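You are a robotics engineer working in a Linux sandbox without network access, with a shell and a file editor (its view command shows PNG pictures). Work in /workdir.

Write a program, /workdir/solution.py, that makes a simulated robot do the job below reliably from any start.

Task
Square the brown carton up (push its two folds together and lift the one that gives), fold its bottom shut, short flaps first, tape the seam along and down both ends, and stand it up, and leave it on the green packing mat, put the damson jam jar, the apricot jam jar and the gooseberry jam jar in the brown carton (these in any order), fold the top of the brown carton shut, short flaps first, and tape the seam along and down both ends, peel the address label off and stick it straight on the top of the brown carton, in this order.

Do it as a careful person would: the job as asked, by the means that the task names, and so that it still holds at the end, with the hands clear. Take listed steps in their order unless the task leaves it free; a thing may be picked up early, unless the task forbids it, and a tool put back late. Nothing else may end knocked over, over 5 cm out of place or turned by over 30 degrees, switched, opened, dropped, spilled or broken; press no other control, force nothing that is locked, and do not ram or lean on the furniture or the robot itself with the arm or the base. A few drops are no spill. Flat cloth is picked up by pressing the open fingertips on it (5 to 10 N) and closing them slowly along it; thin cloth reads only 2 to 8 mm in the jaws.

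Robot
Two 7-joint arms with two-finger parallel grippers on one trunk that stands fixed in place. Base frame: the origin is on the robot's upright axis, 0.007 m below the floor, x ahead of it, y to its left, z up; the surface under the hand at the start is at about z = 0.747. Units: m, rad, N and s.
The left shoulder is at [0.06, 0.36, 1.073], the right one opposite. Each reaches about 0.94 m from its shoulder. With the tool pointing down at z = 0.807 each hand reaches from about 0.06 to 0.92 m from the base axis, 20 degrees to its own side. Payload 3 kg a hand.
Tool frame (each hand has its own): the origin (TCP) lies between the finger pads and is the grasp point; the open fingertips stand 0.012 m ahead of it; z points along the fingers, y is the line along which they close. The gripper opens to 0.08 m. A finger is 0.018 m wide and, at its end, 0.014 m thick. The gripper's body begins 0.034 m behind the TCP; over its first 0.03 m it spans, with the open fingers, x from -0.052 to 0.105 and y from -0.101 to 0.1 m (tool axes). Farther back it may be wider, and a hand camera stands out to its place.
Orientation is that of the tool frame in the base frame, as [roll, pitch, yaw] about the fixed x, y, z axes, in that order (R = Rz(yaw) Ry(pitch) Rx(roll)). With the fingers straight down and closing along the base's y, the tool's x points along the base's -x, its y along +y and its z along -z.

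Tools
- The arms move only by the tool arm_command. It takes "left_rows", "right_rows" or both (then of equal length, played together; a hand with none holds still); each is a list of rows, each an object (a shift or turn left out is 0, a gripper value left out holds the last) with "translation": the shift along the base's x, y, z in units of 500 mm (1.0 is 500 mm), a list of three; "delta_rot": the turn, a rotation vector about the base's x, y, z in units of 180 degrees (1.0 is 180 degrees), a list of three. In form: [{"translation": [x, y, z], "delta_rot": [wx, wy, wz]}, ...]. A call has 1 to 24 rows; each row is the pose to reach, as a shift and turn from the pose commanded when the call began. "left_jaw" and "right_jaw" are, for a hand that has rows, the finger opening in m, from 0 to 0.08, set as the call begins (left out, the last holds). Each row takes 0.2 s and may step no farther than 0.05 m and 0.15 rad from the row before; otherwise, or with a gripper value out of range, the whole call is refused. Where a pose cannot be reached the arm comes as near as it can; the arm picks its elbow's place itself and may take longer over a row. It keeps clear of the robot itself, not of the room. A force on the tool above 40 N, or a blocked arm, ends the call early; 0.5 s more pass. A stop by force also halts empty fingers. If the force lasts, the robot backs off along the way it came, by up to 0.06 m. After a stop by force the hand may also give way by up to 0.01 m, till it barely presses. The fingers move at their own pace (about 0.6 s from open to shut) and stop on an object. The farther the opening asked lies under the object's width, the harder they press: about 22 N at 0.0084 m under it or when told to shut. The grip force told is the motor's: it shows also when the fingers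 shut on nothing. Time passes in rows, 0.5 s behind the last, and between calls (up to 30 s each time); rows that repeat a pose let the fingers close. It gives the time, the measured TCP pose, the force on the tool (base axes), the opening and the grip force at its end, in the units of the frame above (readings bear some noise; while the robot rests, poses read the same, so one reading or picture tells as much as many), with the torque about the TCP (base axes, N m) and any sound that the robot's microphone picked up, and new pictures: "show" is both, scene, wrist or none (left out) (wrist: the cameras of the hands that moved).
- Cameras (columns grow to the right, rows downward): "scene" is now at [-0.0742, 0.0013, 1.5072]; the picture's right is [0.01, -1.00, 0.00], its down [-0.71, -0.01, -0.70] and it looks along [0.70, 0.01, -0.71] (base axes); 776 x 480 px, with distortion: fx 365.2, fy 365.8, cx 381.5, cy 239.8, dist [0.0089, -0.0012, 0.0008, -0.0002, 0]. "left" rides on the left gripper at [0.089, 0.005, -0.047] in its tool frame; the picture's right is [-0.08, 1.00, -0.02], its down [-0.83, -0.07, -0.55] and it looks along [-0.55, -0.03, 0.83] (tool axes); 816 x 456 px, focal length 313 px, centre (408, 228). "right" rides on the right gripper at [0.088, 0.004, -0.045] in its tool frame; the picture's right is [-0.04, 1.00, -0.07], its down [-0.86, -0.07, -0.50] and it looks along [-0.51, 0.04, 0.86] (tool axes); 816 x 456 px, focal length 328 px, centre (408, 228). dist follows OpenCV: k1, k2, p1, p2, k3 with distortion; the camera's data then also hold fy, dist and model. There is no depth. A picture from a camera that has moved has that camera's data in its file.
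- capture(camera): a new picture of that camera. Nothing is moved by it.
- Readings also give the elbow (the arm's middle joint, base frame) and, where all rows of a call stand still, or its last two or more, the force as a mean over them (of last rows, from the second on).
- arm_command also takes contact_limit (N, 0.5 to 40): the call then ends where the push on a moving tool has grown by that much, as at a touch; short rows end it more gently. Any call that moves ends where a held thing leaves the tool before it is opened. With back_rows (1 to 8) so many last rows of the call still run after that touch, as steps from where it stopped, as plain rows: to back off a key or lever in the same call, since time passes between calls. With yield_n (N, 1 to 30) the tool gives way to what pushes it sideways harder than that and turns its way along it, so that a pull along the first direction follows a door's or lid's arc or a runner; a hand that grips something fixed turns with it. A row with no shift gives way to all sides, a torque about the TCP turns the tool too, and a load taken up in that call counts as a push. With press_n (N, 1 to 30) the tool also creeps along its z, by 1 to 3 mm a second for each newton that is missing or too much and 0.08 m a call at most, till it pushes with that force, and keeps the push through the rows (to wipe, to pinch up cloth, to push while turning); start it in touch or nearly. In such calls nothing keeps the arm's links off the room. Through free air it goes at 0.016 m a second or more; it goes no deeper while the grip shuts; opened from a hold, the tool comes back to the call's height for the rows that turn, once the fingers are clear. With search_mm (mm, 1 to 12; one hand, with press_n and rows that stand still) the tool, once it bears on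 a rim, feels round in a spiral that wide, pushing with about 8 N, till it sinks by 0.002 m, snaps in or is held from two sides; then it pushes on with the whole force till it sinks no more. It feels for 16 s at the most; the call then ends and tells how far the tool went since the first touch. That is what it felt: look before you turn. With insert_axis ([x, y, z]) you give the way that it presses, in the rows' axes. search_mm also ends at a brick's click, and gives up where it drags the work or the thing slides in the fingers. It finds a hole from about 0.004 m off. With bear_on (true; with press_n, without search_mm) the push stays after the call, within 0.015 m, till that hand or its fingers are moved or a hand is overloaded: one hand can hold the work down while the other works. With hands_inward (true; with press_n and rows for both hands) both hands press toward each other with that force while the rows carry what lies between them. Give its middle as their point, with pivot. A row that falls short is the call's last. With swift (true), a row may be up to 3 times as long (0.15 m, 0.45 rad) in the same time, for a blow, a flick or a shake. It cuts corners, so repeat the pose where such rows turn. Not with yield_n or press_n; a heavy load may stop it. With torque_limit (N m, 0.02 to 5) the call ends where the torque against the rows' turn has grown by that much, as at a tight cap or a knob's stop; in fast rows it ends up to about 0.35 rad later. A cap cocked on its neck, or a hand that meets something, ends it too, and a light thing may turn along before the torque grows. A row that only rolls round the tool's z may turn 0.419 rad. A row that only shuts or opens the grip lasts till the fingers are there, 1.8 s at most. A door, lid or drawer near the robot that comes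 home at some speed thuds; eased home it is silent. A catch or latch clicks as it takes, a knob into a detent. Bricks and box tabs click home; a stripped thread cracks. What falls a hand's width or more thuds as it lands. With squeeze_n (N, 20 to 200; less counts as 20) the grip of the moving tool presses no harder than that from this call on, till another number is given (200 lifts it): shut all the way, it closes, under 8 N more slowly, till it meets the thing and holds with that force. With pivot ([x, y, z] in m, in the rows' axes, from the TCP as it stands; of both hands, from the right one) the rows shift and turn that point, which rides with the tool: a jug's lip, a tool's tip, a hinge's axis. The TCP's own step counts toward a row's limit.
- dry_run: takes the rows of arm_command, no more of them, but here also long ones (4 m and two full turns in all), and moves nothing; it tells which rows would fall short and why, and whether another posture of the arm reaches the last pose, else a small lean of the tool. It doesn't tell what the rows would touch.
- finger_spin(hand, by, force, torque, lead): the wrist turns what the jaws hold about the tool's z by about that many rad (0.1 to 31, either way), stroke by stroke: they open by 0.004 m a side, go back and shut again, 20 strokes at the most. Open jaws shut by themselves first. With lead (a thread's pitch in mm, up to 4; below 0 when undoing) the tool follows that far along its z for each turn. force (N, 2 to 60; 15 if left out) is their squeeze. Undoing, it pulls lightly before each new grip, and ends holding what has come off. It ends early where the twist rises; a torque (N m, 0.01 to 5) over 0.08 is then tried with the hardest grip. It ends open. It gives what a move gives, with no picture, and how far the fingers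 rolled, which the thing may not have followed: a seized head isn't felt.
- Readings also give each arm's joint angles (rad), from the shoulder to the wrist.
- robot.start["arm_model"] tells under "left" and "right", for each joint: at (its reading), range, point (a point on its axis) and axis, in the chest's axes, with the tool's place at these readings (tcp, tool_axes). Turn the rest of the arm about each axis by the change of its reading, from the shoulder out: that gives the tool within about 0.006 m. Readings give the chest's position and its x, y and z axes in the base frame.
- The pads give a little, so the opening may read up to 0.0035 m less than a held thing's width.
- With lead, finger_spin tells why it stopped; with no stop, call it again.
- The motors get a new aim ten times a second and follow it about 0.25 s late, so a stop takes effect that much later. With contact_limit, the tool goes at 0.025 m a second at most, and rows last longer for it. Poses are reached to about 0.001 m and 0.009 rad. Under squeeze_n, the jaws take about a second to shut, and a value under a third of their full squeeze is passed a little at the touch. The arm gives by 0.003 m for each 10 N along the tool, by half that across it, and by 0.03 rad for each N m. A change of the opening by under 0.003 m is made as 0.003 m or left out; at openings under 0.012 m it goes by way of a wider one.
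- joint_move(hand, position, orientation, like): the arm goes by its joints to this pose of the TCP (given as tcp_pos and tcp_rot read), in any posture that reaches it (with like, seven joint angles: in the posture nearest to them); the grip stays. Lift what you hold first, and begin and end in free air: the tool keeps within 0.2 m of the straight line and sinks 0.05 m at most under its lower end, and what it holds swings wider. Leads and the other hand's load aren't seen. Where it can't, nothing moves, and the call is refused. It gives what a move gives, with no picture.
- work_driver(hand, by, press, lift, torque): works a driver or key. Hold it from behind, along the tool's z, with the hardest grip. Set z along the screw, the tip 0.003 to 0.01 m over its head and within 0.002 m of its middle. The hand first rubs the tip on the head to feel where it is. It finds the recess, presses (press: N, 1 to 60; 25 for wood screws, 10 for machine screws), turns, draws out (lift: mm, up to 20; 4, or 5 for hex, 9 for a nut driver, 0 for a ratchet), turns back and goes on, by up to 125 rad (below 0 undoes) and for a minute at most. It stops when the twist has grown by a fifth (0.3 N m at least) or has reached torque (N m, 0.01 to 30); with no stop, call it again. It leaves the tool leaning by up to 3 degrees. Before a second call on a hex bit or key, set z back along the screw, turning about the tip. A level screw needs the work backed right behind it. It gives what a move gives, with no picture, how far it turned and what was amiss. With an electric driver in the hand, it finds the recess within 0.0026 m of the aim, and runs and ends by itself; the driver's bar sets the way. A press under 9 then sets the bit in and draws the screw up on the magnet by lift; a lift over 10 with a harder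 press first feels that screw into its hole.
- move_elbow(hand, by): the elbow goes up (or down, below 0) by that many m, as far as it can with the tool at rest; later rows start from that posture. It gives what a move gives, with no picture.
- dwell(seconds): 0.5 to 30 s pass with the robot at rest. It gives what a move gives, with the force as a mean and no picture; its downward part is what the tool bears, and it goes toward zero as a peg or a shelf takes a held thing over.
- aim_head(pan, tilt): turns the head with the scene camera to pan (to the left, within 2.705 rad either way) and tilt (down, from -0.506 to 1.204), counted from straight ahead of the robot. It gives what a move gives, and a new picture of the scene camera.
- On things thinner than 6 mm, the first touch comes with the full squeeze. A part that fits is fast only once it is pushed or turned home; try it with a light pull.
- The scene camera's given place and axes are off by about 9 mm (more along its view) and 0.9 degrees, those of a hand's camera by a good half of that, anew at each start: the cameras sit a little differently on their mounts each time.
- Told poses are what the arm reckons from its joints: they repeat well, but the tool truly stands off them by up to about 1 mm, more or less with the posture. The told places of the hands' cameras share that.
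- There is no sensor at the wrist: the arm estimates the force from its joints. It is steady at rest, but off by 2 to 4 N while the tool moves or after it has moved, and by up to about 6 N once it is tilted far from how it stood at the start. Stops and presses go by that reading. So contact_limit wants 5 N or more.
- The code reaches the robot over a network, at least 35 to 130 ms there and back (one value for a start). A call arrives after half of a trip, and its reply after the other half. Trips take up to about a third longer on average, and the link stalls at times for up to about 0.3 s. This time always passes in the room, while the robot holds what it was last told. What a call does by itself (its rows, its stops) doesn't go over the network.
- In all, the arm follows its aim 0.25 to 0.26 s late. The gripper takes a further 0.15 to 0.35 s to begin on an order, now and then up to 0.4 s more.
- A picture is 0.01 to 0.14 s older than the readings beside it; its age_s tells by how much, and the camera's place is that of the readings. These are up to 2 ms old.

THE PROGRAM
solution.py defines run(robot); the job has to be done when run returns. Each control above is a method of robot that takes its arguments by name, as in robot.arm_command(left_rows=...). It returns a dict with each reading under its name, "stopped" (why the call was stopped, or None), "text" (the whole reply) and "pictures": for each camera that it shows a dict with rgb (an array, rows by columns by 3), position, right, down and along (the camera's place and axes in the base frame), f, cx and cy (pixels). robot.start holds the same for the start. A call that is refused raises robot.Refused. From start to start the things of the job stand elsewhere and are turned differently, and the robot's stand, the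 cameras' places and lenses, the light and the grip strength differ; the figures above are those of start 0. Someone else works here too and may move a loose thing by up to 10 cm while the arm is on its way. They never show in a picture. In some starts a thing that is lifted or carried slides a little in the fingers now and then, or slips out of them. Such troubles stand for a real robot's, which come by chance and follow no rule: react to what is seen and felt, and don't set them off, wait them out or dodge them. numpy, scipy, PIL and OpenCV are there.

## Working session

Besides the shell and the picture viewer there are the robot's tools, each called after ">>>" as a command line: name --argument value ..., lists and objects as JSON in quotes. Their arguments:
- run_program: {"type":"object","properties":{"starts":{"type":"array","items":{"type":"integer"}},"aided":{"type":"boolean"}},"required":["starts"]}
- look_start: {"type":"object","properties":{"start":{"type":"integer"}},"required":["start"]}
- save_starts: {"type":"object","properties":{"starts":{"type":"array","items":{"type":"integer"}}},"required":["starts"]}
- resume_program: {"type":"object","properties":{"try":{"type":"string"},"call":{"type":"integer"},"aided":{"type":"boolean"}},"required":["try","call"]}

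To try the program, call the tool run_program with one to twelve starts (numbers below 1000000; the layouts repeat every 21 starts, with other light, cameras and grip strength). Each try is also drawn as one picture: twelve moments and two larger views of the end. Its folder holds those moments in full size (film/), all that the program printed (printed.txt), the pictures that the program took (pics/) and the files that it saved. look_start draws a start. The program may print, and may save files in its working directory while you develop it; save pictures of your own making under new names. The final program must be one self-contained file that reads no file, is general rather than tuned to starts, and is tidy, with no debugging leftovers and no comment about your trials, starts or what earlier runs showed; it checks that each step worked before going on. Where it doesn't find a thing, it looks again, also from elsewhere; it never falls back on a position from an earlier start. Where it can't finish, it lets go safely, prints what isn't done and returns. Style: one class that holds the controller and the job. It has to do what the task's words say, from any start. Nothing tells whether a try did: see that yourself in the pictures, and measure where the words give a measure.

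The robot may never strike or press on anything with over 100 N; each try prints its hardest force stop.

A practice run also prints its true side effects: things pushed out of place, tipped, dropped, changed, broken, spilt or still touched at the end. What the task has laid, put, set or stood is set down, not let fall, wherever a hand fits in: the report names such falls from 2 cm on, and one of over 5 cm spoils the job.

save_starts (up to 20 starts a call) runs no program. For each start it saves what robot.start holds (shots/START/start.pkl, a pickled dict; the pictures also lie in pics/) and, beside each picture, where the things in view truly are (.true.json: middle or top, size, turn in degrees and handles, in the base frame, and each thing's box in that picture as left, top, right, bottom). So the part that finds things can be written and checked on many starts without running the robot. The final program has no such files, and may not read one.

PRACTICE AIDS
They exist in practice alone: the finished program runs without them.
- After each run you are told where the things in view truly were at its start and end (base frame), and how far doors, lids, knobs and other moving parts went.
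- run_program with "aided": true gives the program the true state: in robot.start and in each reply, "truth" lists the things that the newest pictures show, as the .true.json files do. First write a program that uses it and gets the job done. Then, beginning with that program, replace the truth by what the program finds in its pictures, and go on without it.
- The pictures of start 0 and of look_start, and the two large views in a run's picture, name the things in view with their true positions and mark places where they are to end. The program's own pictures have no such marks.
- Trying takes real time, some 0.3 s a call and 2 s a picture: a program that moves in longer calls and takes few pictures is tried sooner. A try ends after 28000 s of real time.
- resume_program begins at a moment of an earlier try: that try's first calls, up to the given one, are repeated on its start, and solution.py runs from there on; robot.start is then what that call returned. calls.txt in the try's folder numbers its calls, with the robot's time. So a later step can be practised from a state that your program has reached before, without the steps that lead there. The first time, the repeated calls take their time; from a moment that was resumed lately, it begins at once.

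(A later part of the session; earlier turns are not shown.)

```bash
cd /workdir; wc src/*.py; cat src/a_head.py src/b_move.py
```

```text
  138   782  5470 src/a_head.py
  144   865  7701 src/b_move.py
  363  2680 22436 src/c_see.py
  750  4370 40454 src/d_job.py
 1395  8697 76061 total
"""Erects a flat carton, packs three jam jars into it, tapes it shut and labels it."""
from functools import partial
from types import SimpleNamespace

import cv2
import numpy as np
from scipy.spatial.transform import Rotation

X, Y, Z = np.eye(3)
DEG = np.pi / 180
SIDE = {'left': 1, 'right': -1}
SHOULDER = np.array([0.06, -0.36, 1.073])  # the right one; the left arm is its mirror image
JOINT_LOW = np.array([-2.86, -1.728, -2.86, 0.105, -2.86, -0.576, -3.648])
JOINT_HIGH = np.array([2.86, 1.728, 2.86, 3.037, 2.86, 3.124, 2.077])

# Colours as (log red/green, log green/blue), and the RGB weights that set a colour off from its surroundings.
HUES = {'card': (0.21, 0.32), 'mat': (-0.47, 0.22), 'table': (-0.19, -0.14), 'white': (0.02, 0.04),
        'red': (0.8, 0.05), 'orange': (0.5, 0.6), 'purple': (0.28, -0.42), 'lime': (-0.45, 0.56)}
KINDS = list(HUES) + ['black', 'unseen']
TINTS = {'card': (1, -0.6, -0.4), 'mat': (0, 1, -1), 'white': (0.2, 0.2, 0.6),
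         'orange': (1, 0, -1), 'purple': (0.6, -1, 0.4), 'lime': (0, 1, -1)}
LIDS = {'purple': 'damson', 'orange': 'apricot', 'lime': 'gooseberry'}

# The carton's inner measures, and how far its flaps' creases lie from its middle.
LENGTH, WIDTH, BOARD, FLAP = 0.2, 0.14, 0.0036, 0.0717
LONG_RIM, SHORT_RIM, LID = 0.048, 0.0443, 0.05
END, FLANK = (LENGTH + BOARD) / 2, (WIDTH + BOARD) / 2
BOTTOM, TOP, LONG, SHORT = 0, 1, slice(0, 4, 2), slice(1, 4, 2)
# For each stance: the carton's axes (lengthwise, across, toward its top) and the height of its 'place'.
STANCES = {'lying': (np.array([Y, Z, X]).T, 0), 'inverted': (np.array([X, -Y, -Z]).T, 0.119),
           'on end': (np.array([-Z, -Y, -X]).T, 0.1036), 'on its side': (np.array([-Y, Z, -X]).T, 0.0736),
           'upright': (np.eye(3), LID)}

MAT, LABEL = (0.3, 0.38, 0), (0.088, 0.059, 0)
TABLE = (-0.22, 0.4), (-0.68, 0.68)  # how far it reaches from the mat's middle
JAR, JAR_GRIP, FEEDER = 0.063, 0.055, 0.075  # heights
LEG = 0.013, 0.03, 0.046  # how far down the carton's ends the tape is pressed on
# The tape gun's axes: from its handle to its roller, to the roll's side, off its side plate; origin under the roll.
ROLLER, HANDLE = np.array([0.1064, -0.061, 0.029]), np.array([-0.0706, -0.027, 0.029])


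def but(*kinds):
    return [kind for kind in KINDS if kind not in (*kinds, 'unseen')]


def vec(*values):
    return np.array(values, float)


def unit(v):
    return v / np.linalg.norm(v)


def turn(axis, angle):
    return Rotation.from_rotvec(unit(axis) * angle).as_matrix()


def heading(angle):
    return vec(np.cos(angle), np.sin(angle), 0)


def wrap(angle, period=2 * np.pi):
    return (angle + period / 2) % period - period / 2


def grid(xs, ys, zs):
    return np.array([(x, y, z) for x in xs for y in ys for z in zs], float)


def patch(length, width, count=5):
    return grid(*[np.linspace(-0.5, 0.5, count) * size for size in (length, width)], [0])


def border(length, width):
    points = patch(1, 1, 7)
    return points[abs(points).max(1) > 0.49] * (length, width, 0)


def ring(radius, heights, count=20):
    return np.array([radius * heading(2 * np.pi * i / count) + z * Z for i in range(count) for z in heights])


def posed(thing, points):
    """Points of a thing's own frame in the base frame."""
    return thing['place'] + np.asarray(points) @ turn(Z, thing['yaw']).T


def clearance(points, thing, *areas):
    """How far points lie outside rectangles (x range, y range) of a thing's frame, seen from above."""
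    local = ((points - thing['place']) @ turn(Z, thing['yaw']))[:, None, :2]
    outside = np.maximum(np.array(areas)[..., 0] - local, local - np.array(areas)[..., 1])
    return (np.linalg.norm(np.maximum(outside, 0), axis=2) + np.minimum(outside.max(2), 0)).min(1)


def pick(image, pixels):
    where = np.float32(pixels).reshape(len(pixels), -1, 2)
    values = cv2.remap(image, where, None, cv2.INTER_LINEAR, borderValue=(np.nan,) * 3)
    return values.reshape(pixels.shape[:-1] + image.shape[2:])


def frame(fingers, camera):
    """Tool axes from the way that the fingers point and the side on which the camera sits."""
    across = unit(np.cross(fingers, camera))
    return np.column_stack([np.cross(across, unit(fingers)), across, unit(fingers)])


def leaning(out, tilt, camera=None):
    """Tool axes with the fingers down and the wrist leaning toward out by tilt degrees."""
    return frame(-Z * np.cos(tilt * DEG) - out * np.sin(tilt * DEG), out if camera is None else camera)


def tip(point, axes, x=0.0, y=0.0):
    """The tool pose that puts a point of the fingertips' plane on the given point."""
    return point - axes @ vec(x, y, 0.012), axes


def moved(pose, shift):
    return pose[0] + shift, pose[1]


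class Packer:
    """The robot's controller and the packing job.

    A move that does not go as planned raises InterruptedError, and its step is tried again.
    A step that cannot be done raises RuntimeError.
    """

    def __init__(self, robot):
        self.robot = robot
        self.reply = robot.start
        self.aim = {hand: self.pose(hand) for hand in SIDE}
        self.trim = {camera: np.zeros(6) for camera in ('scene', *SIDE)}
        self.cast = {camera: np.zeros(2) for camera in self.trim}
        self.table = 0.74
        self.felt = {}
        self.jars, self.spots, self.parked = {}, {}, set()
        self.box = self.mat = self.gun = self.gun_home = self.label = None
        self.overview = self.bay = self.bench = self.shots = None

    # ------------------------------------------------------------------ moving

    def pose(self, hand):
        return vec(*self.reply[hand + '_tcp_pos']), Rotation.from_euler('xyz', self.reply[hand + '_tcp_rot']).as_matrix()

    def force(self, hand):
        return vec(*self.reply[hand + '_wrist_force'])

    def heard(self, sound):
        return sound in self.reply['text'].partition('heard:')[2].partition('\n')[0]

    def glide(self, ways, step=0.04, swivel=0.13, jaw=None, softly=False, **options):
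        """Takes the hands through their lists of poses together, the last leg softly if so asked.

        Step and swivel are the most for one row.
        """
        paths = {hand: [self.aim[hand]] for hand in ways}
        stages = list(zip(*ways.values()))
        for goals in stages:
            step = 0.002 if softly and goals is stages[-1] else step
            legs = [(path, *path[-1], *self.change(path[-1], goal)) for path, goal in zip(paths.values(), goals)]
            count = int(max(max(np.linalg.norm(shift) / step, np.linalg.norm(twist) / swivel)
                            for *_, shift, twist in legs) * 0.999) + 1
            for path, place, axes, shift, twist in legs:
                path += [(place + k * shift, Rotation.from_rotvec(k * twist).as_matrix() @ axes)
                         for k in np.arange(1, count + 1) / count]
        if jaw is not None:
            options.update({hand + '_jaw': jaw for hand in ways})
        for first in range(1, max(map(len, paths.values())), 24):
            for hand, path in paths.items():
                changes = [self.change(self.aim[hand], pose) for pose in path[first:first + 24]]
                options[hand + '_rows'] = [{'translation': (shift / 0.5).tolist(), 'delta_rot': (twist / np.pi).tolist()}
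                                           for shift, twist in changes]
            self.order(self.robot.arm_command, {hand: path[:first + 24][-1] for hand, path in paths.items()}, options)

    @staticmethod
    def change(start, goal):
        return goal[0] - start[0], Rotation.from_matrix(goal[1] @ start[1].T).as_rotvec()

    def order(self, control, goals, arguments):
        """Runs one control and keeps track of the poses that the robot was last told."""
        try:
            self.reply = control(**arguments)
        except self.robot.Refused as refusal:
            raise InterruptedError(f'refused: {refusal}') from None
        self.aim.update(goals)
        if self.reply['stopped']:
            self.aim.update({hand: self.pose(hand) for hand in SIDE})
            raise InterruptedError(self.reply['stopped'])
        short = [hand for hand in goals if f'{hand} hand out of reach' in self.reply['text']]
        self.aim.update({hand: self.pose(hand) for hand in short})
        if any(np.linalg.norm(self.aim[hand][0] - goals[hand][0]) > 0.03 for hand in short):
            raise InterruptedError('out of reach')

    def move(self, hand, *poses, **options):
        self.glide({hand: poses}, **options)

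    def move_both(self, pose_of, *stages, **options):
        self.glide({hand: [pose_of(hand, *stage) for stage in stages] for hand in SIDE}, **options)

    def shift(self, hand, *shifts, **options):
        self.move(hand, *[moved(self.aim[hand], shift) for shift in shifts], **options)

    def grip(self, hand, jaw, squeeze=200):
        self.shift(hand, 0 * Z, jaw=jaw, squeeze_n=squeeze)
        return self.reply[hand + '_grip_width']

    def grasp(self, hand, least, most):
        if not least < self.grip(hand, 0) < most:
            raise InterruptedError('the fingers missed')

    def wait(self, seconds):
        self.reply = self.robot.dwell(seconds=seconds)

    def touch(self, hand, depth):
        """Lowers the hand bit by bit till it presses on something; tells how far it went down."""
        height, idle = self.aim[hand][0][2], self.force(hand)[2]
        for _ in range(int(depth / 0.0015)):
            self.shift(hand, -0.0015 * Z)
            if self.force(hand)[2] - idle > 6:
                return height - self.pose(hand)[0][2]
        raise InterruptedError('nothing to touch')

    @staticmethod
    def posture(hand, place, axes):
        """Joint angles for a tool pose, with the elbow high and the joints far from their stops; None if too far."""
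        def between(a, b, axis):
            return np.arctan2((np.cross(a, b) * axis).sum(1), (a * b).sum(1))

        mirror = vec(1, -SIDE[hand], 1)
        x, z = axes[:, 0] * mirror, axes[:, 2] * mirror
        q7 = np.tile(np.linspace(JOINT_LOW[6], JOINT_HIGH[6], 230), 2)
        crank = np.outer(np.sin(q7), np.cross(z, x)) - np.outer(np.cos(q7), x)
        wrist = place * mirror - 0.207 * z - 0.088 * crank - SHOULDER
        with np.errstate(invalid='ignore', divide='ignore'):
            q4 = 0.467 + np.arccos(((wrist ** 2).sum(1) - 0.3266 ** 2 - 0.3928 ** 2) / (2 * 0.3266 * 0.3928))
            cos, sin = np.cos(q4)[:, None], np.sin(q4)[:, None]
            along, aside = 0.384 + 0.316 * cos + 0.0825 * sin, 0.0825 * (cos - 1) - 0.316 * sin
            a, b = wrist @ z, (wrist * crank).sum(1)
            q6 = wrap(np.arctan2(b, a) + np.repeat([1, -1], 230) * np.arccos(along[:, 0] / np.hypot(a, b)))
            forearm = np.outer(np.cos(q6), z) + crank * np.sin(q6)[:, None]
            under = (wrist - forearm * along) / aside
            hinge, upper = np.cross(forearm, under), forearm * cos - under * sin
            sign = np.sign((np.cross(Z, upper) * hinge).sum(1))
            q1 = np.arctan2(sign * upper[:, 1], sign * upper[:, 0])
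            q3 = between(np.column_stack([-np.sin(q1), np.cos(q1), 0 * q1]), hinge, upper)
            q5 = between(hinge, np.cross(crank, z), forearm)
            angles = np.column_stack([q1, sign * np.arccos(upper[:, 2]), q3, q4, q5, q6, q7])
            margin = np.minimum(angles - JOINT_LOW, JOINT_HIGH - angles).min(1)
        elbow = wrist - 0.384 * forearm + 0.0825 * under
        merit = np.where(margin > 0, elbow[:, 2] + 0.5 * np.minimum(margin, 0.5) - 0.03 * abs(q5), -np.inf)
        return angles[merit.argmax()].tolist() if (margin > 0).any() else None

    def swing(self, hand, pose):
        """Goes through free air to a pose by the joints, and so into a good posture."""
        like = self.posture(hand, *pose)
        arguments = dict(hand=hand, position=pose[0].tolist(), like=like,
                         orientation=Rotation.from_matrix(pose[1]).as_euler('xyz').tolist())
        for _ in range(3 if like else 0):
            try:
                return self.order(self.robot.joint_move, {hand: pose}, arguments)
            except InterruptedError as trouble:
                if not str(trouble).startswith('refused'):
                    raise
        return self.move(hand, pose)

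    def stand_by(self, *hands, aside=0.0):
        """Brings the hands high up beside the carton, from where their cameras see all of it."""
        middle = np.clip(self.panels(self.box).mean((0, 1)), (0.62, -0.25, 0), (0.72, 0.1, 0))
        for hand in hands or SIDE:
            out = SIDE[hand] * Y
            self.swing(hand, (middle + 0.24 * out + vec(-0.02 - aside, 0, self.table + 0.34 + aside), leaning(out, 15)))

    def let_go(self):
        """Eases the fingers open and draws the hands out and up."""
        for hand in SIDE:
            place, axes = self.aim[hand]
            back = place - 0.02 * axes[:, 2]
            try:
                self.grip(hand, min(self.reply[hand + '_grip_width'] + 0.014, 0.08))
                self.move(hand, (back, axes), (vec(*back[:2], max(back[2], self.table + 0.28)), axes), step=0.015)
            except InterruptedError:
                continue
```

```bash
cd /workdir; cat src/c_see.py
```

```text
    # ------------------------------------------------------------------ seeing

    def look(self, *cameras):
        self.wait(0.5)
        return [self.develop(name, self.robot.capture(camera=name)['pictures'][name]) for name in cameras]

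    def develop(self, camera, picture):
        axes = np.column_stack([picture[name] for name in ('right', 'down', 'along')])
        shot = SimpleNamespace(camera=camera, rgb=cv2.GaussianBlur(np.asarray(picture['rgb'], np.float32), (0, 0), 0.8),
                               place=vec(*picture['position']), axes=Rotation.from_matrix(axes).as_matrix(),
                               focal=vec(picture['f'], picture.get('fy', picture['f'])), dist=picture.get('dist'),
                               centre=vec(picture['cx'], picture['cy']) - 0.5)
        self.sort_colours(shot)
        return shot

    def sort_colours(self, shot):
        """Notes the hue and the kind of colour of each pixel."""
        shot.hue = -np.diff(np.log(shot.rgb + 4)) - np.float32(self.cast[shot.camera])
        shot.kind = np.int8(np.argmin([((shot.hue - np.float32(hue)) ** 2).sum(-1) for hue in HUES.values()], axis=0))
        light = shot.rgb.max(-1) / np.median(shot.rgb.max(-1))
        for name, least in (('white', 0.8), ('table', 0.55)):
            shot.kind[(shot.kind == KINDS.index(name)) & (light < least)] = KINDS.index('black')
        shot.kind[(shot.kind == KINDS.index('orange')) & (shot.rgb[..., 0] < 90)] = KINDS.index('card')
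        shot.kind[[0, -1]] = shot.kind[:, [0, -1]] = KINDS.index('unseen')

    def balance(self, shots):
        """Learns each camera's colour cast from the flat carton."""
        points = self.panels(self.box).mean(1)
        for camera in self.cast:
            hues = [self.sample(shot, shot.hue, points) for shot in shots if shot.camera == camera]
            self.cast[camera] += np.nan_to_num(np.nanmedian(hues, (0, 1)) - HUES['card'])
        for shot in shots:
            self.sort_colours(shot)

    def project(self, shot, points, trim=None):
        """Where points of the base frame lie in a picture. The trim corrects the camera's told mounting."""
        trim = self.trim[shot.camera] if trim is None else trim
        local = (points - shot.place - shot.axes @ trim[:3]) @ (shot.axes @ cv2.Rodrigues(trim[3:])[0])
        flat = np.clip(local[..., :2] / np.maximum(local[..., 2:], 1e-3), -8, 8)
        if shot.dist is not None:
            k1, k2, p1, p2, k3 = shot.dist
            r2 = np.minimum((flat ** 2).sum(-1, keepdims=True), 3)
            skew = vec(p2, p1)
            flat = flat * (1 + r2 * (k1 + r2 * (k2 + r2 * k3)) + 2 * (flat @ skew)[..., None]) + r2 * skew
        return flat * shot.focal + shot.centre

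    def sample(self, shot, image, points):
        """What an image of this shot holds at points of the base frame; nan outside of it."""
        return pick(image, self.project(shot, points))

    @staticmethod
    def shows(shot, pixels, kinds):
        """Whether these pixels have one of these kinds of colour."""
        rows, columns = shot.kind.shape
        u, v = np.moveaxis((pixels + 0.5).astype(int), -1, 0)
        return np.array([name in kinds for name in KINDS])[shot.kind[v.clip(0, rows - 1), u.clip(0, columns - 1)]]

    def share(self, shots, points, kinds):
        """The share of the points that the pictures show in these kinds of colour."""
        hits, seen = 0, 0.1
        for shot in shots:
            pixels = self.project(shot, points)
            hits = hits + self.shows(shot, pixels, kinds).mean(-1)
            seen = seen + self.shows(shot, pixels, but()).mean(-1)
        return hits / np.maximum(seen, len(shots) / 3)

    def agreement(self, shots, marks, places, yaw=0.0):
        """How well all marks (points, kinds of colour) agree with the pictures at each of the places."""
        return np.prod([self.share(shots, places[:, None] + points @ turn(Z, yaw).T, kinds) for points, kinds in marks], axis=0)

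    def search(self, shots, marks, places, yaws):
        scores = np.array([self.agreement(shots, marks, places, yaw) for yaw in yaws])
        i, j = np.unravel_index(scores.argmax(), scores.shape)
        return {'place': places[j].copy(), 'yaw': yaws[i], 'score': scores[i, j]}

    def edges(self, shot, solids, kinds, reach, trim=None):
        """Pairs points on the joint outline of convex solids with colour edges up to reach pixels away."""
        pixels = self.project(shot, np.vstack(solids), trim)
        covered = np.zeros(shot.kind.shape, np.uint8)
        samples, first = [], 0
        for solid in solids:
            hull = first + cv2.convexHull(np.float32(pixels[first:first + len(solid)]), returnPoints=False).ravel()
            first += len(solid)
            cv2.fillConvexPoly(covered, np.int32(pixels[hull] * 16), 1, shift=4)
            for a, b in zip(hull, np.roll(hull, -1)):
                count = min(int(np.linalg.norm(pixels[b] - pixels[a]) / 5 + 0.7), 80)
                samples += [(a, b, (k + 0.5) / count) for k in range(count)]
        a, b, share = np.reshape(samples, (-1, 3)).T
        a, b = a.astype(int), b.astype(int)
        blend = np.eye(first)[a] * (1 - share[:, None]) + np.eye(first)[b] * share[:, None]
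        spots = self.project(shot, blend @ np.vstack(solids), trim)
        normals = (pixels[b] - pixels[a]) @ np.array([[0, -1], [1, 0]])
        normals /= np.linalg.norm(normals, axis=1, keepdims=True)
        beyond = spots + 2.5 * normals
        keep = ~self.shows(shot, beyond, ['unseen'])
        keep[keep] = covered[tuple((beyond[keep] + 0.5).astype(int).T[::-1])] == 0
        blend, spots, normals = blend[keep], spots[keep], normals[keep]
        if not keep.any():
            return blend, spots, normals, 0
        reach = round(reach * max(1, 0.3 / np.linalg.norm(np.vstack(solids).mean(0) - shot.place)))
        steps = np.arange(-reach - 1.5, reach + 1.6, 0.5)
        lines = np.float32(spots[:, None] + steps[:, None] * normals[:, None])
        profile = cv2.remap(shot.rgb, lines[..., 0], lines[..., 1], cv2.INTER_CUBIC)
        fall = profile[:, :-4] - profile[:, 4:]
        fall = fall @ vec(*TINTS[kinds[0]]) if kinds else abs(fall).max(2)
        lines, across = lines[:, 3:-3], 3 * normals[:, None]
        before, here, after = fall[:, :-2], fall[:, 1:-1], fall[:, 2:]
        crest = (here > before) & (here >= after) & (here > 4)
        if kinds:
            crest &= self.shows(shot, lines - across, kinds) & ~self.shows(shot, lines + across, [*kinds, 'unseen'])
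        found = np.flatnonzero(crest.any(1))
        best = found, (here * crest / (1 + (steps[3:-3] / reach) ** 2))[found].argmax(1)
        shift = 0.25 * (after - before)[best] / (2 * here - before - after)[best]
        return blend[found], lines[best] + shift[:, None] * normals[found], normals[found], len(spots)

    def fit(self, shots, shape, guess, slack, reaches=(20, 12, 6, 4, 3, 3)):
        """Adjusts the entries of a guess that slack names till the shape's outlines lie on the pictures' edges.

        The shape maps such a state to (solids, kinds of colour) pairs. The result's 'match' is the share of the
        outline that lies on an edge.
        """
        spread = np.concatenate([np.ravel(value) for value in slack.values()])
        ends = np.cumsum([np.size(value) for value in slack.values()])
        free = np.eye(len(spread))[spread > 0]

        def state(x):
            changes = np.split(x @ free * spread, ends[:-1])
            return {**guess, **{name: guess[name] + change.reshape(np.shape(guess[name]))
                                for name, change in zip(slack, changes)}}

        def misses(x):
            now = state(x)
            corners = [np.vstack(solids) for solids, _ in shape(now)]
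            return np.concatenate([((self.project(shot, blend @ corners[part], now.get(shot.camera)) - spots)
                                    * normals).sum(1) for shot, part, blend, spots, normals, _ in pairs])

        x = np.zeros(len(free))
        for reach in reaches:
            at = state(x)
            pairs = [(shot, part, *self.edges(shot, solids, kinds, reach, at.get(shot.camera)))
                     for part, (solids, kinds) in enumerate(shape(at)) for shot in shots]
            miss = misses(x)
            slope = np.column_stack([(misses(x + 1e-3 * e) - miss) / 1e-3 for e in np.eye(len(x))])
            step = np.zeros(len(x))
            for scale in np.geomspace(reach, reach / 6, 6):
                weight = 1 / (1 + ((miss + slope @ step) / scale) ** 2) / 4
                step = -np.linalg.solve(slope.T * weight @ slope + np.eye(len(x)), slope.T * weight @ miss + x)
            x = x + step
        return {**state(x), 'match': (abs(misses(x)) < 1.2).sum() / max(sum(pair[-1] for pair in pairs), 1)}

    def settle(self, shots, shape, guess):
        """Fits a thing that can only have shifted and turned on what it stands on."""
        return self.fit(shots, shape, guess, dict(place=vec(0.01, 0.01, 0), yaw=0.1), (10, 6, 4, 3, 3))

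    def panels(self, box):
        """The corners of the carton's four walls and eight flaps."""
        slant = vec(-np.cos(box['angle']), np.sin(box['angle']), 0)
        solids = []
        for wall, (along, span, other, rim) in enumerate([(X, LENGTH, -WIDTH * slant, LONG_RIM),
                                                          (slant, WIDTH, LENGTH * X, SHORT_RIM),
                                                          (-X, LENGTH, WIDTH * slant, LONG_RIM),
                                                          (-slant, WIDTH, -LENGTH * X, SHORT_RIM)]):
            out = np.cross(along, Z)
            middle = (other + BOARD * out) / 2
            slab = grid((-0.5, 0.5), (-0.5, 0.5), (0, 1))
            solids.append(middle - rim * Z + slab @ np.array([(span + 0.0024) * along, BOARD * out, 2 * rim * Z]))
            for end, fold in zip((-Z, Z), box['flaps'][:, wall]):
                cos, sin = np.cos(fold), np.sin(fold)
                solids.append(middle + rim * end + slab @ np.array(
                    [(span - 0.005) * along, BOARD * (cos * out + sin * end), FLAP * (cos * end - sin * out)]))
        solids = np.array(solids)
        if box['stance'] == 'lying':
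            solids += WIDTH / 2 * slant + BOARD * Y
        return posed(box, solids @ STANCES[box['stance']][0].T)

    def carton_shape(self, box):
        return [(self.panels(box), ('card', 'orange'))]

    def gun_shape(self, gun):
        web = np.array([(x, y, z) for x, y in ((0.047, 0.028), (0.115, -0.054)) for z in (0.005, 0.053)])
        solids = ring(0.0537, (0.0055, 0.054), 28), grid((-0.188, -0.06), (-0.037, -0.017), (0.0146, 0.0437)), web
        return [([posed(gun, solid) for solid in solids], ('orange', 'red', 'card'))]

    def sheet_shape(self, size, kind):
        return lambda sheet: [([posed(sheet, grid((-0.5, 0.5), (-0.5, 0.5), [0]) * size)], (kind,))]

    def table_top(self, step, height=0.0, near=None, span=0.13):
        """Places over the table: all that are within reach, or those around a given one."""
        if near is None:
            return grid(np.arange(0.45, 1.0, step), np.arange(-0.85, 0.65, step), [self.table + height])
        offsets = np.arange(-span, span + step / 2, step)
        return grid(near[0] + offsets, near[1] + offsets, [self.table + height])

    def locate(self, shots, marks, height, step, yaws=(0,), near=None, avoid=()):
        """A coarse search for marks, and a finer one around its result."""
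        places = self.table_top(step, height, near)
        if self.mat:
            places = places[clearance(places, self.mat, TABLE) < 0]
        for thing in avoid:
            places = places[np.linalg.norm(places - thing['place'], axis=1) > 0.05]
        found = self.search(shots, marks, places, yaws)
        yaws = found['yaw'] + np.ptp(yaws) / len(yaws) * np.linspace(-0.8, 0.8, min(len(yaws), 5))
        return self.search(shots, marks, self.table_top(step / 3, height, found['place'], step), yaws)

    def calibrate(self, doubt):
        """Corrects the cameras' mountings till all survey pictures agree on the flat carton's outline."""
        shots, box = self.overview
        mounting = vec(0.003, 0.003, 0.009, 0.006, 0.006, 0.006)
        guess = {**box, **self.trim, 'place': vec(*box['place'][:2], self.table)}
        slack = dict(place=vec(0.02, 0.02, doubt), yaw=0.1, scene=2 * mounting, left=mounting, right=mounting)
        box = self.fit(shots, self.carton_shape, guess, slack, (24, 16, 10, 6, 4, 3, 3))
        trim = {camera: box.pop(camera) for camera in self.trim}
        if box['match'] < 0.45:
            return None
        self.overview, self.trim, self.table = (shots, box), trim, box['place'][2]
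        return box

    def find_flat_carton(self, shots):
        marks = [(patch(0.21, 0.31), ['card']), (border(0.27, 0.375), but('card'))]
        found = self.locate(shots[:5], marks, 0.005, 0.03, np.arange(-90, 90, 12) * DEG)
        for yaw in (found['yaw'], wrap(found['yaw'] + np.pi)):
            self.overview = shots, dict(place=found['place'] + WIDTH / 2 * heading(yaw + np.pi / 2), yaw=yaw,
                                      angle=2 * DEG, flaps=np.zeros((2, 4)), stance='lying')
            box = self.calibrate(0.01)
            if box is None:
                return None
            # The slot between the upper layer's flaps tells the carton's bottom from its top.
            if self.shade(shots, box, -0.04) > self.shade(shots, box, -0.1):
                return box
        return None

    def shade(self, shots, box, offset):
        """How much darker than the card beside it a line across the flat carton's flaps is."""
        points = posed(box, grid((-0.1, -0.085, -0.07, 0.07, 0.085, 0.1), offset + vec(-0.01, 0, 0.01), [0.01]))
        return np.nansum([(self.sample(shot, shot.rgb, points)[:, 0].reshape(-1, 3) @ vec(1, -2, 1)).clip(-40, 40)
                          for shot in shots])

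    def card_map(self, shot):
        """How much each fourth pixel speaks for the carton; brown counts in full only in front of the table."""
        kind = shot.kind[::4, ::4]
        v, u = np.indices(kind.shape).reshape(2, -1)
        rays = np.column_stack([(4 * np.column_stack([u, v]) - shot.centre) / shot.focal, 1 + 0 * u]) @ shot.axes.T
        ground = shot.place + rays * (self.table - shot.place[2]) / np.minimum(rays[:, 2:], -0.01)
        on_table = clearance(ground, self.mat, ((-0.2, 0.15), (-0.35, 0.35))).reshape(kind.shape) < 0
        worth = vec(*[{'card': 1, 'orange': 1, 'mat': -2, 'table': -2}.get(name, -0.2) for name in KINDS])[kind]
        return np.minimum(worth, 0.1 + on_table) * (4 * np.linalg.norm(self.mat['place'] - shot.place) / shot.focal[0]) ** 2

    def cover(self, shots, maps, box):
        solids, total = self.panels(box), 0
        for shot, worth in zip(shots, maps):
            mask = np.zeros(worth.shape, np.uint8)
            for corners in self.project(shot, solids):
                cv2.fillConvexPoly(mask, cv2.convexHull(np.int32(corners * 4)), 1, shift=4)
            total += worth[mask > 0].sum()
        return 3000 * total

    def rims(self, shots, end, box):
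        """How well the pictures bear out the visible rims of the flaps at one end of the carton."""
        corners = self.panels(box).reshape(12, 2, 2, 2, 3).mean(2)
        origins = corners[:, 0, 0]
        sides = corners[:, (1, 0), (0, 1)] - origins[:, None]
        normals = np.cross(sides[:, 0], sides[:, 1])[:, None]
        to_panel = np.linalg.inv(np.hstack([sides, normals / np.linalg.norm(normals, axis=2, keepdims=True)]))
        stretches = np.linspace([(0, 0.3), (1, 0.3), (0.05, 1), (0.35, 1), (0.65, 1)],
                                [(0, 0.95), (1, 0.95), (0.35, 1), (0.65, 1), (0.95, 1)], 8, axis=1).reshape(-1, 2)
        points = (origins[:, None] + stretches @ sides)[1 + end::3].reshape(-1, 3)
        faces = (origins[:, None] + grid((0.15, 0.5, 0.85), (0.5, 0.8), [0])[:, :2] @ sides)[1 + end::3]
        local, total = (points - origins[:, None]) @ to_panel, 0
        for shot in shots:
            eye = (shot.place - origins[:, None]) @ to_panel
            crossing = local + (eye - local) * (local[..., 2:] / (local - eye + 1e-9)[..., 2:])
            hidden = ((local[..., 2] * np.sign(eye[..., 2]) < -0.003) & (abs(crossing[..., :2] - 0.5) < 0.52).all(2)).any(0)
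            pixels = self.project(shot, points).reshape(-1, 8, 2)
            across = (pixels[:, -1] - pixels[:, 0]) @ np.array([[0, -1], [1, 0]])
            length = np.linalg.norm(across, axis=1) + 1e-9
            width = np.linspace(-1, 1, 7) * max(2, 0.004 * shot.focal[0] / np.linalg.norm(box['place'] - shot.place))
            strips = pixels[:, :, None] + width[:, None] * (across / length[:, None])[:, None, None]
            contrast = np.ptp(np.log(pick(shot.rgb, strips).mean(1) + 20), axis=1).max(1)
            weight = (1 - hidden.reshape(-1, 8).mean(1)) * np.minimum(length / 20, np.tile((0.3, 0.3, 1, 1, 1), 4))
            total += np.nansum(weight * (np.tanh(contrast / 0.25) - 0.5))
            total -= 0.4 * self.shows(shot, self.project(shot, faces), but('card', 'orange')).sum()
        return total

    @staticmethod
    def tune(box, dials, merit):
        """Tries the notches of each dial (entry, notch, count to either side) in turn, and keeps the best."""
        for name, notch, count in dials:
            trials = {k: {**box, name: box[name] + k * notch} for k in range(-count, count + 1)}
            sound = [k for k, trial in trials.items() if 0 < trial['angle'] < 2.2 and abs(trial['flaps']).max() < 1.9]
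            box = trials[max([0, *sound], key=lambda k: merit(trials[k]) - min(0.1 * abs(k), 0.5))]
        return box

    def find_carton(self, shots, box, loose=None):
        """Finds the carton from a guess: by the area that it covers, then by its edges.

        Loose names what else may be far from the guess: the 'angle' between its walls, or the flaps of BOTTOM or TOP.
        """
        cover = partial(self.cover, shots, [self.card_map(shot) for shot in shots])
        dials = [('place', 0.02 * X), ('place', 0.02 * Y), ('yaw', 0.12)] + [('angle', 0.3)] * (loose == 'angle')
        box = self.tune(box, [(name, size * notch, 5) for size in (1, 1, 0.4, 0.2) for name, notch in dials], cover)
        slack = dict(place=vec(0.01, 0.01, 0), yaw=0.1, angle=min(0.1, box['angle'] / 4), flaps=np.full((2, 4), 0.02))
        if loose in (BOTTOM, TOP):
            box = self.fit(shots, self.carton_shape, box, slack, (12, 8, 5))
            dials = [('flaps', 0.07 * one, 50) for one in np.eye(8).reshape(2, 4, 2, 4)[loose]]
            box = self.tune(box, 2 * dials, partial(self.rims, shots, loose))
        box = self.fit(shots, self.carton_shape, box, slack, (12, 8, 5, 4, 3, 3))
        return {**box, 'score': cover(box) * box['match']}

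    def find_mat(self, shots):
        marks = [(border(0.27, 0.35), ['mat']), (border(0.27, 0.35), ['mat', 'card']),
                 (border(0.33, 0.41), but('mat'))]
        found = self.locate(shots[:5], marks, 0, 0.024, np.arange(-40, 41, 8) * DEG)
        mat = self.fit(shots, self.sheet_shape(MAT, 'mat'), found, dict(place=vec(0.01, 0.01, 0), yaw=0.1), (12, 6, 3))
        return mat if mat['match'] > 0.15 else None

    def find_gun(self, shots, near=None):
        handle = grid(np.linspace(-0.175, -0.075, 5), (-0.033, -0.021), [0.04])
        marks = [(ring(0.02, [0.054], 4), ['red']), (ring(0.045, [0.05], 6), ['orange']), (handle, ['red']),
                 (grid((-0.17, -0.12), (-0.08, 0.03), [0.02]), but('red'))]
        found = self.locate(shots[:5], marks, 0, 0.021, np.arange(-180, 180, 10) * DEG, near)
        gun = max((self.settle(shots, self.gun_shape, {**found, 'yaw': found['yaw'] + skew}) for skew in (0, -0.12, 0.12)),
                  key=lambda fitted: fitted['match'] * self.share(shots, posed(fitted, handle), ['red']) ** 2)
        gun = self.settle(shots, self.gun_shape, gun)
        return gun if gun['match'] > 0.3 else None

    def lid_colours(self, kind):
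        """In glare the green lid looks like the mat, which does no harm once the jar has been taken away from it."""
        return [kind, 'mat'] if kind == 'lime' and kind in self.parked else [kind]

    def find_jar(self, shots, kind, near=None):
        """The middle of the top of the lid of this colour. Glare may whiten the top, but not the lid's side."""
        def lid(colours, jar):
            return [([jar['place'] + ring(0.0215, (0, -jar['skirt']))], colours)]

        def refine(place):
            slack = dict(place=vec(0.01, 0.01, 0.002), skirt=0.01)
            guess = {'place': vec(*place[:2], self.table + JAR), 'skirt': 0.016}
            rough = self.fit(shots, partial(lid, kinds), guess, slack, (8, 5, 3, 2))
            jar = self.fit(shots, partial(lid, []), rough, slack, (8, 5, 3, 2))
            agreement = self.agreement(shots, marks, jar['place'][None])[0]
            return {**jar, 'score': agreement * rough['match'] * jar['match'] ** 2}

        kinds = self.lid_colours(kind)
        marks = [(ring(0.0195, [-0.005, -0.013], 12), kinds), (ring(0.014, [0], 6), but('table', 'black')),
                 (ring(0.038, [0], 12), but(*kinds, 'red'))]
        likely = []
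        for _ in range(4):
            likely.append(refine(self.locate(shots, marks, JAR, 0.009, near=near, avoid=likely)['place']))
        jar = max(likely if near is None else [*likely, refine(near)], key=lambda jar: jar['score'])
        is_expected = near is not None and np.linalg.norm(jar['place'] - near) < 0.012
        return jar if jar['score'] > (0.015 if is_expected else 0.035) else None

    def find_label(self, shots, near=None):
        rim = grid((-0.01, 0.03, 0.06, 0.09), (-0.045, 0.045), [0])
        marks = [(patch(0.07, 0.044, 3), ['white']), (np.vstack([rim, 0.06 * X, 0.09 * X]), ['black']),
                 (border(0.2, 0.2) + 0.04 * X, but('black'))]
        slack, likely = dict(place=vec(0.01, 0.01, 0.001), yaw=0.1), []
        for _ in range(3):
            found = self.locate(shots, marks, FEEDER, 0.021, np.arange(-90, 91, 15) * DEG, near, likely)
            likely.append(self.fit(shots, self.sheet_shape(LABEL, 'white'), found, slack, (10, 6, 4, 3, 3)))
        label = max(likely, key=lambda fitted: fitted['match'])
        return label if label['match'] > 0.45 else None
```

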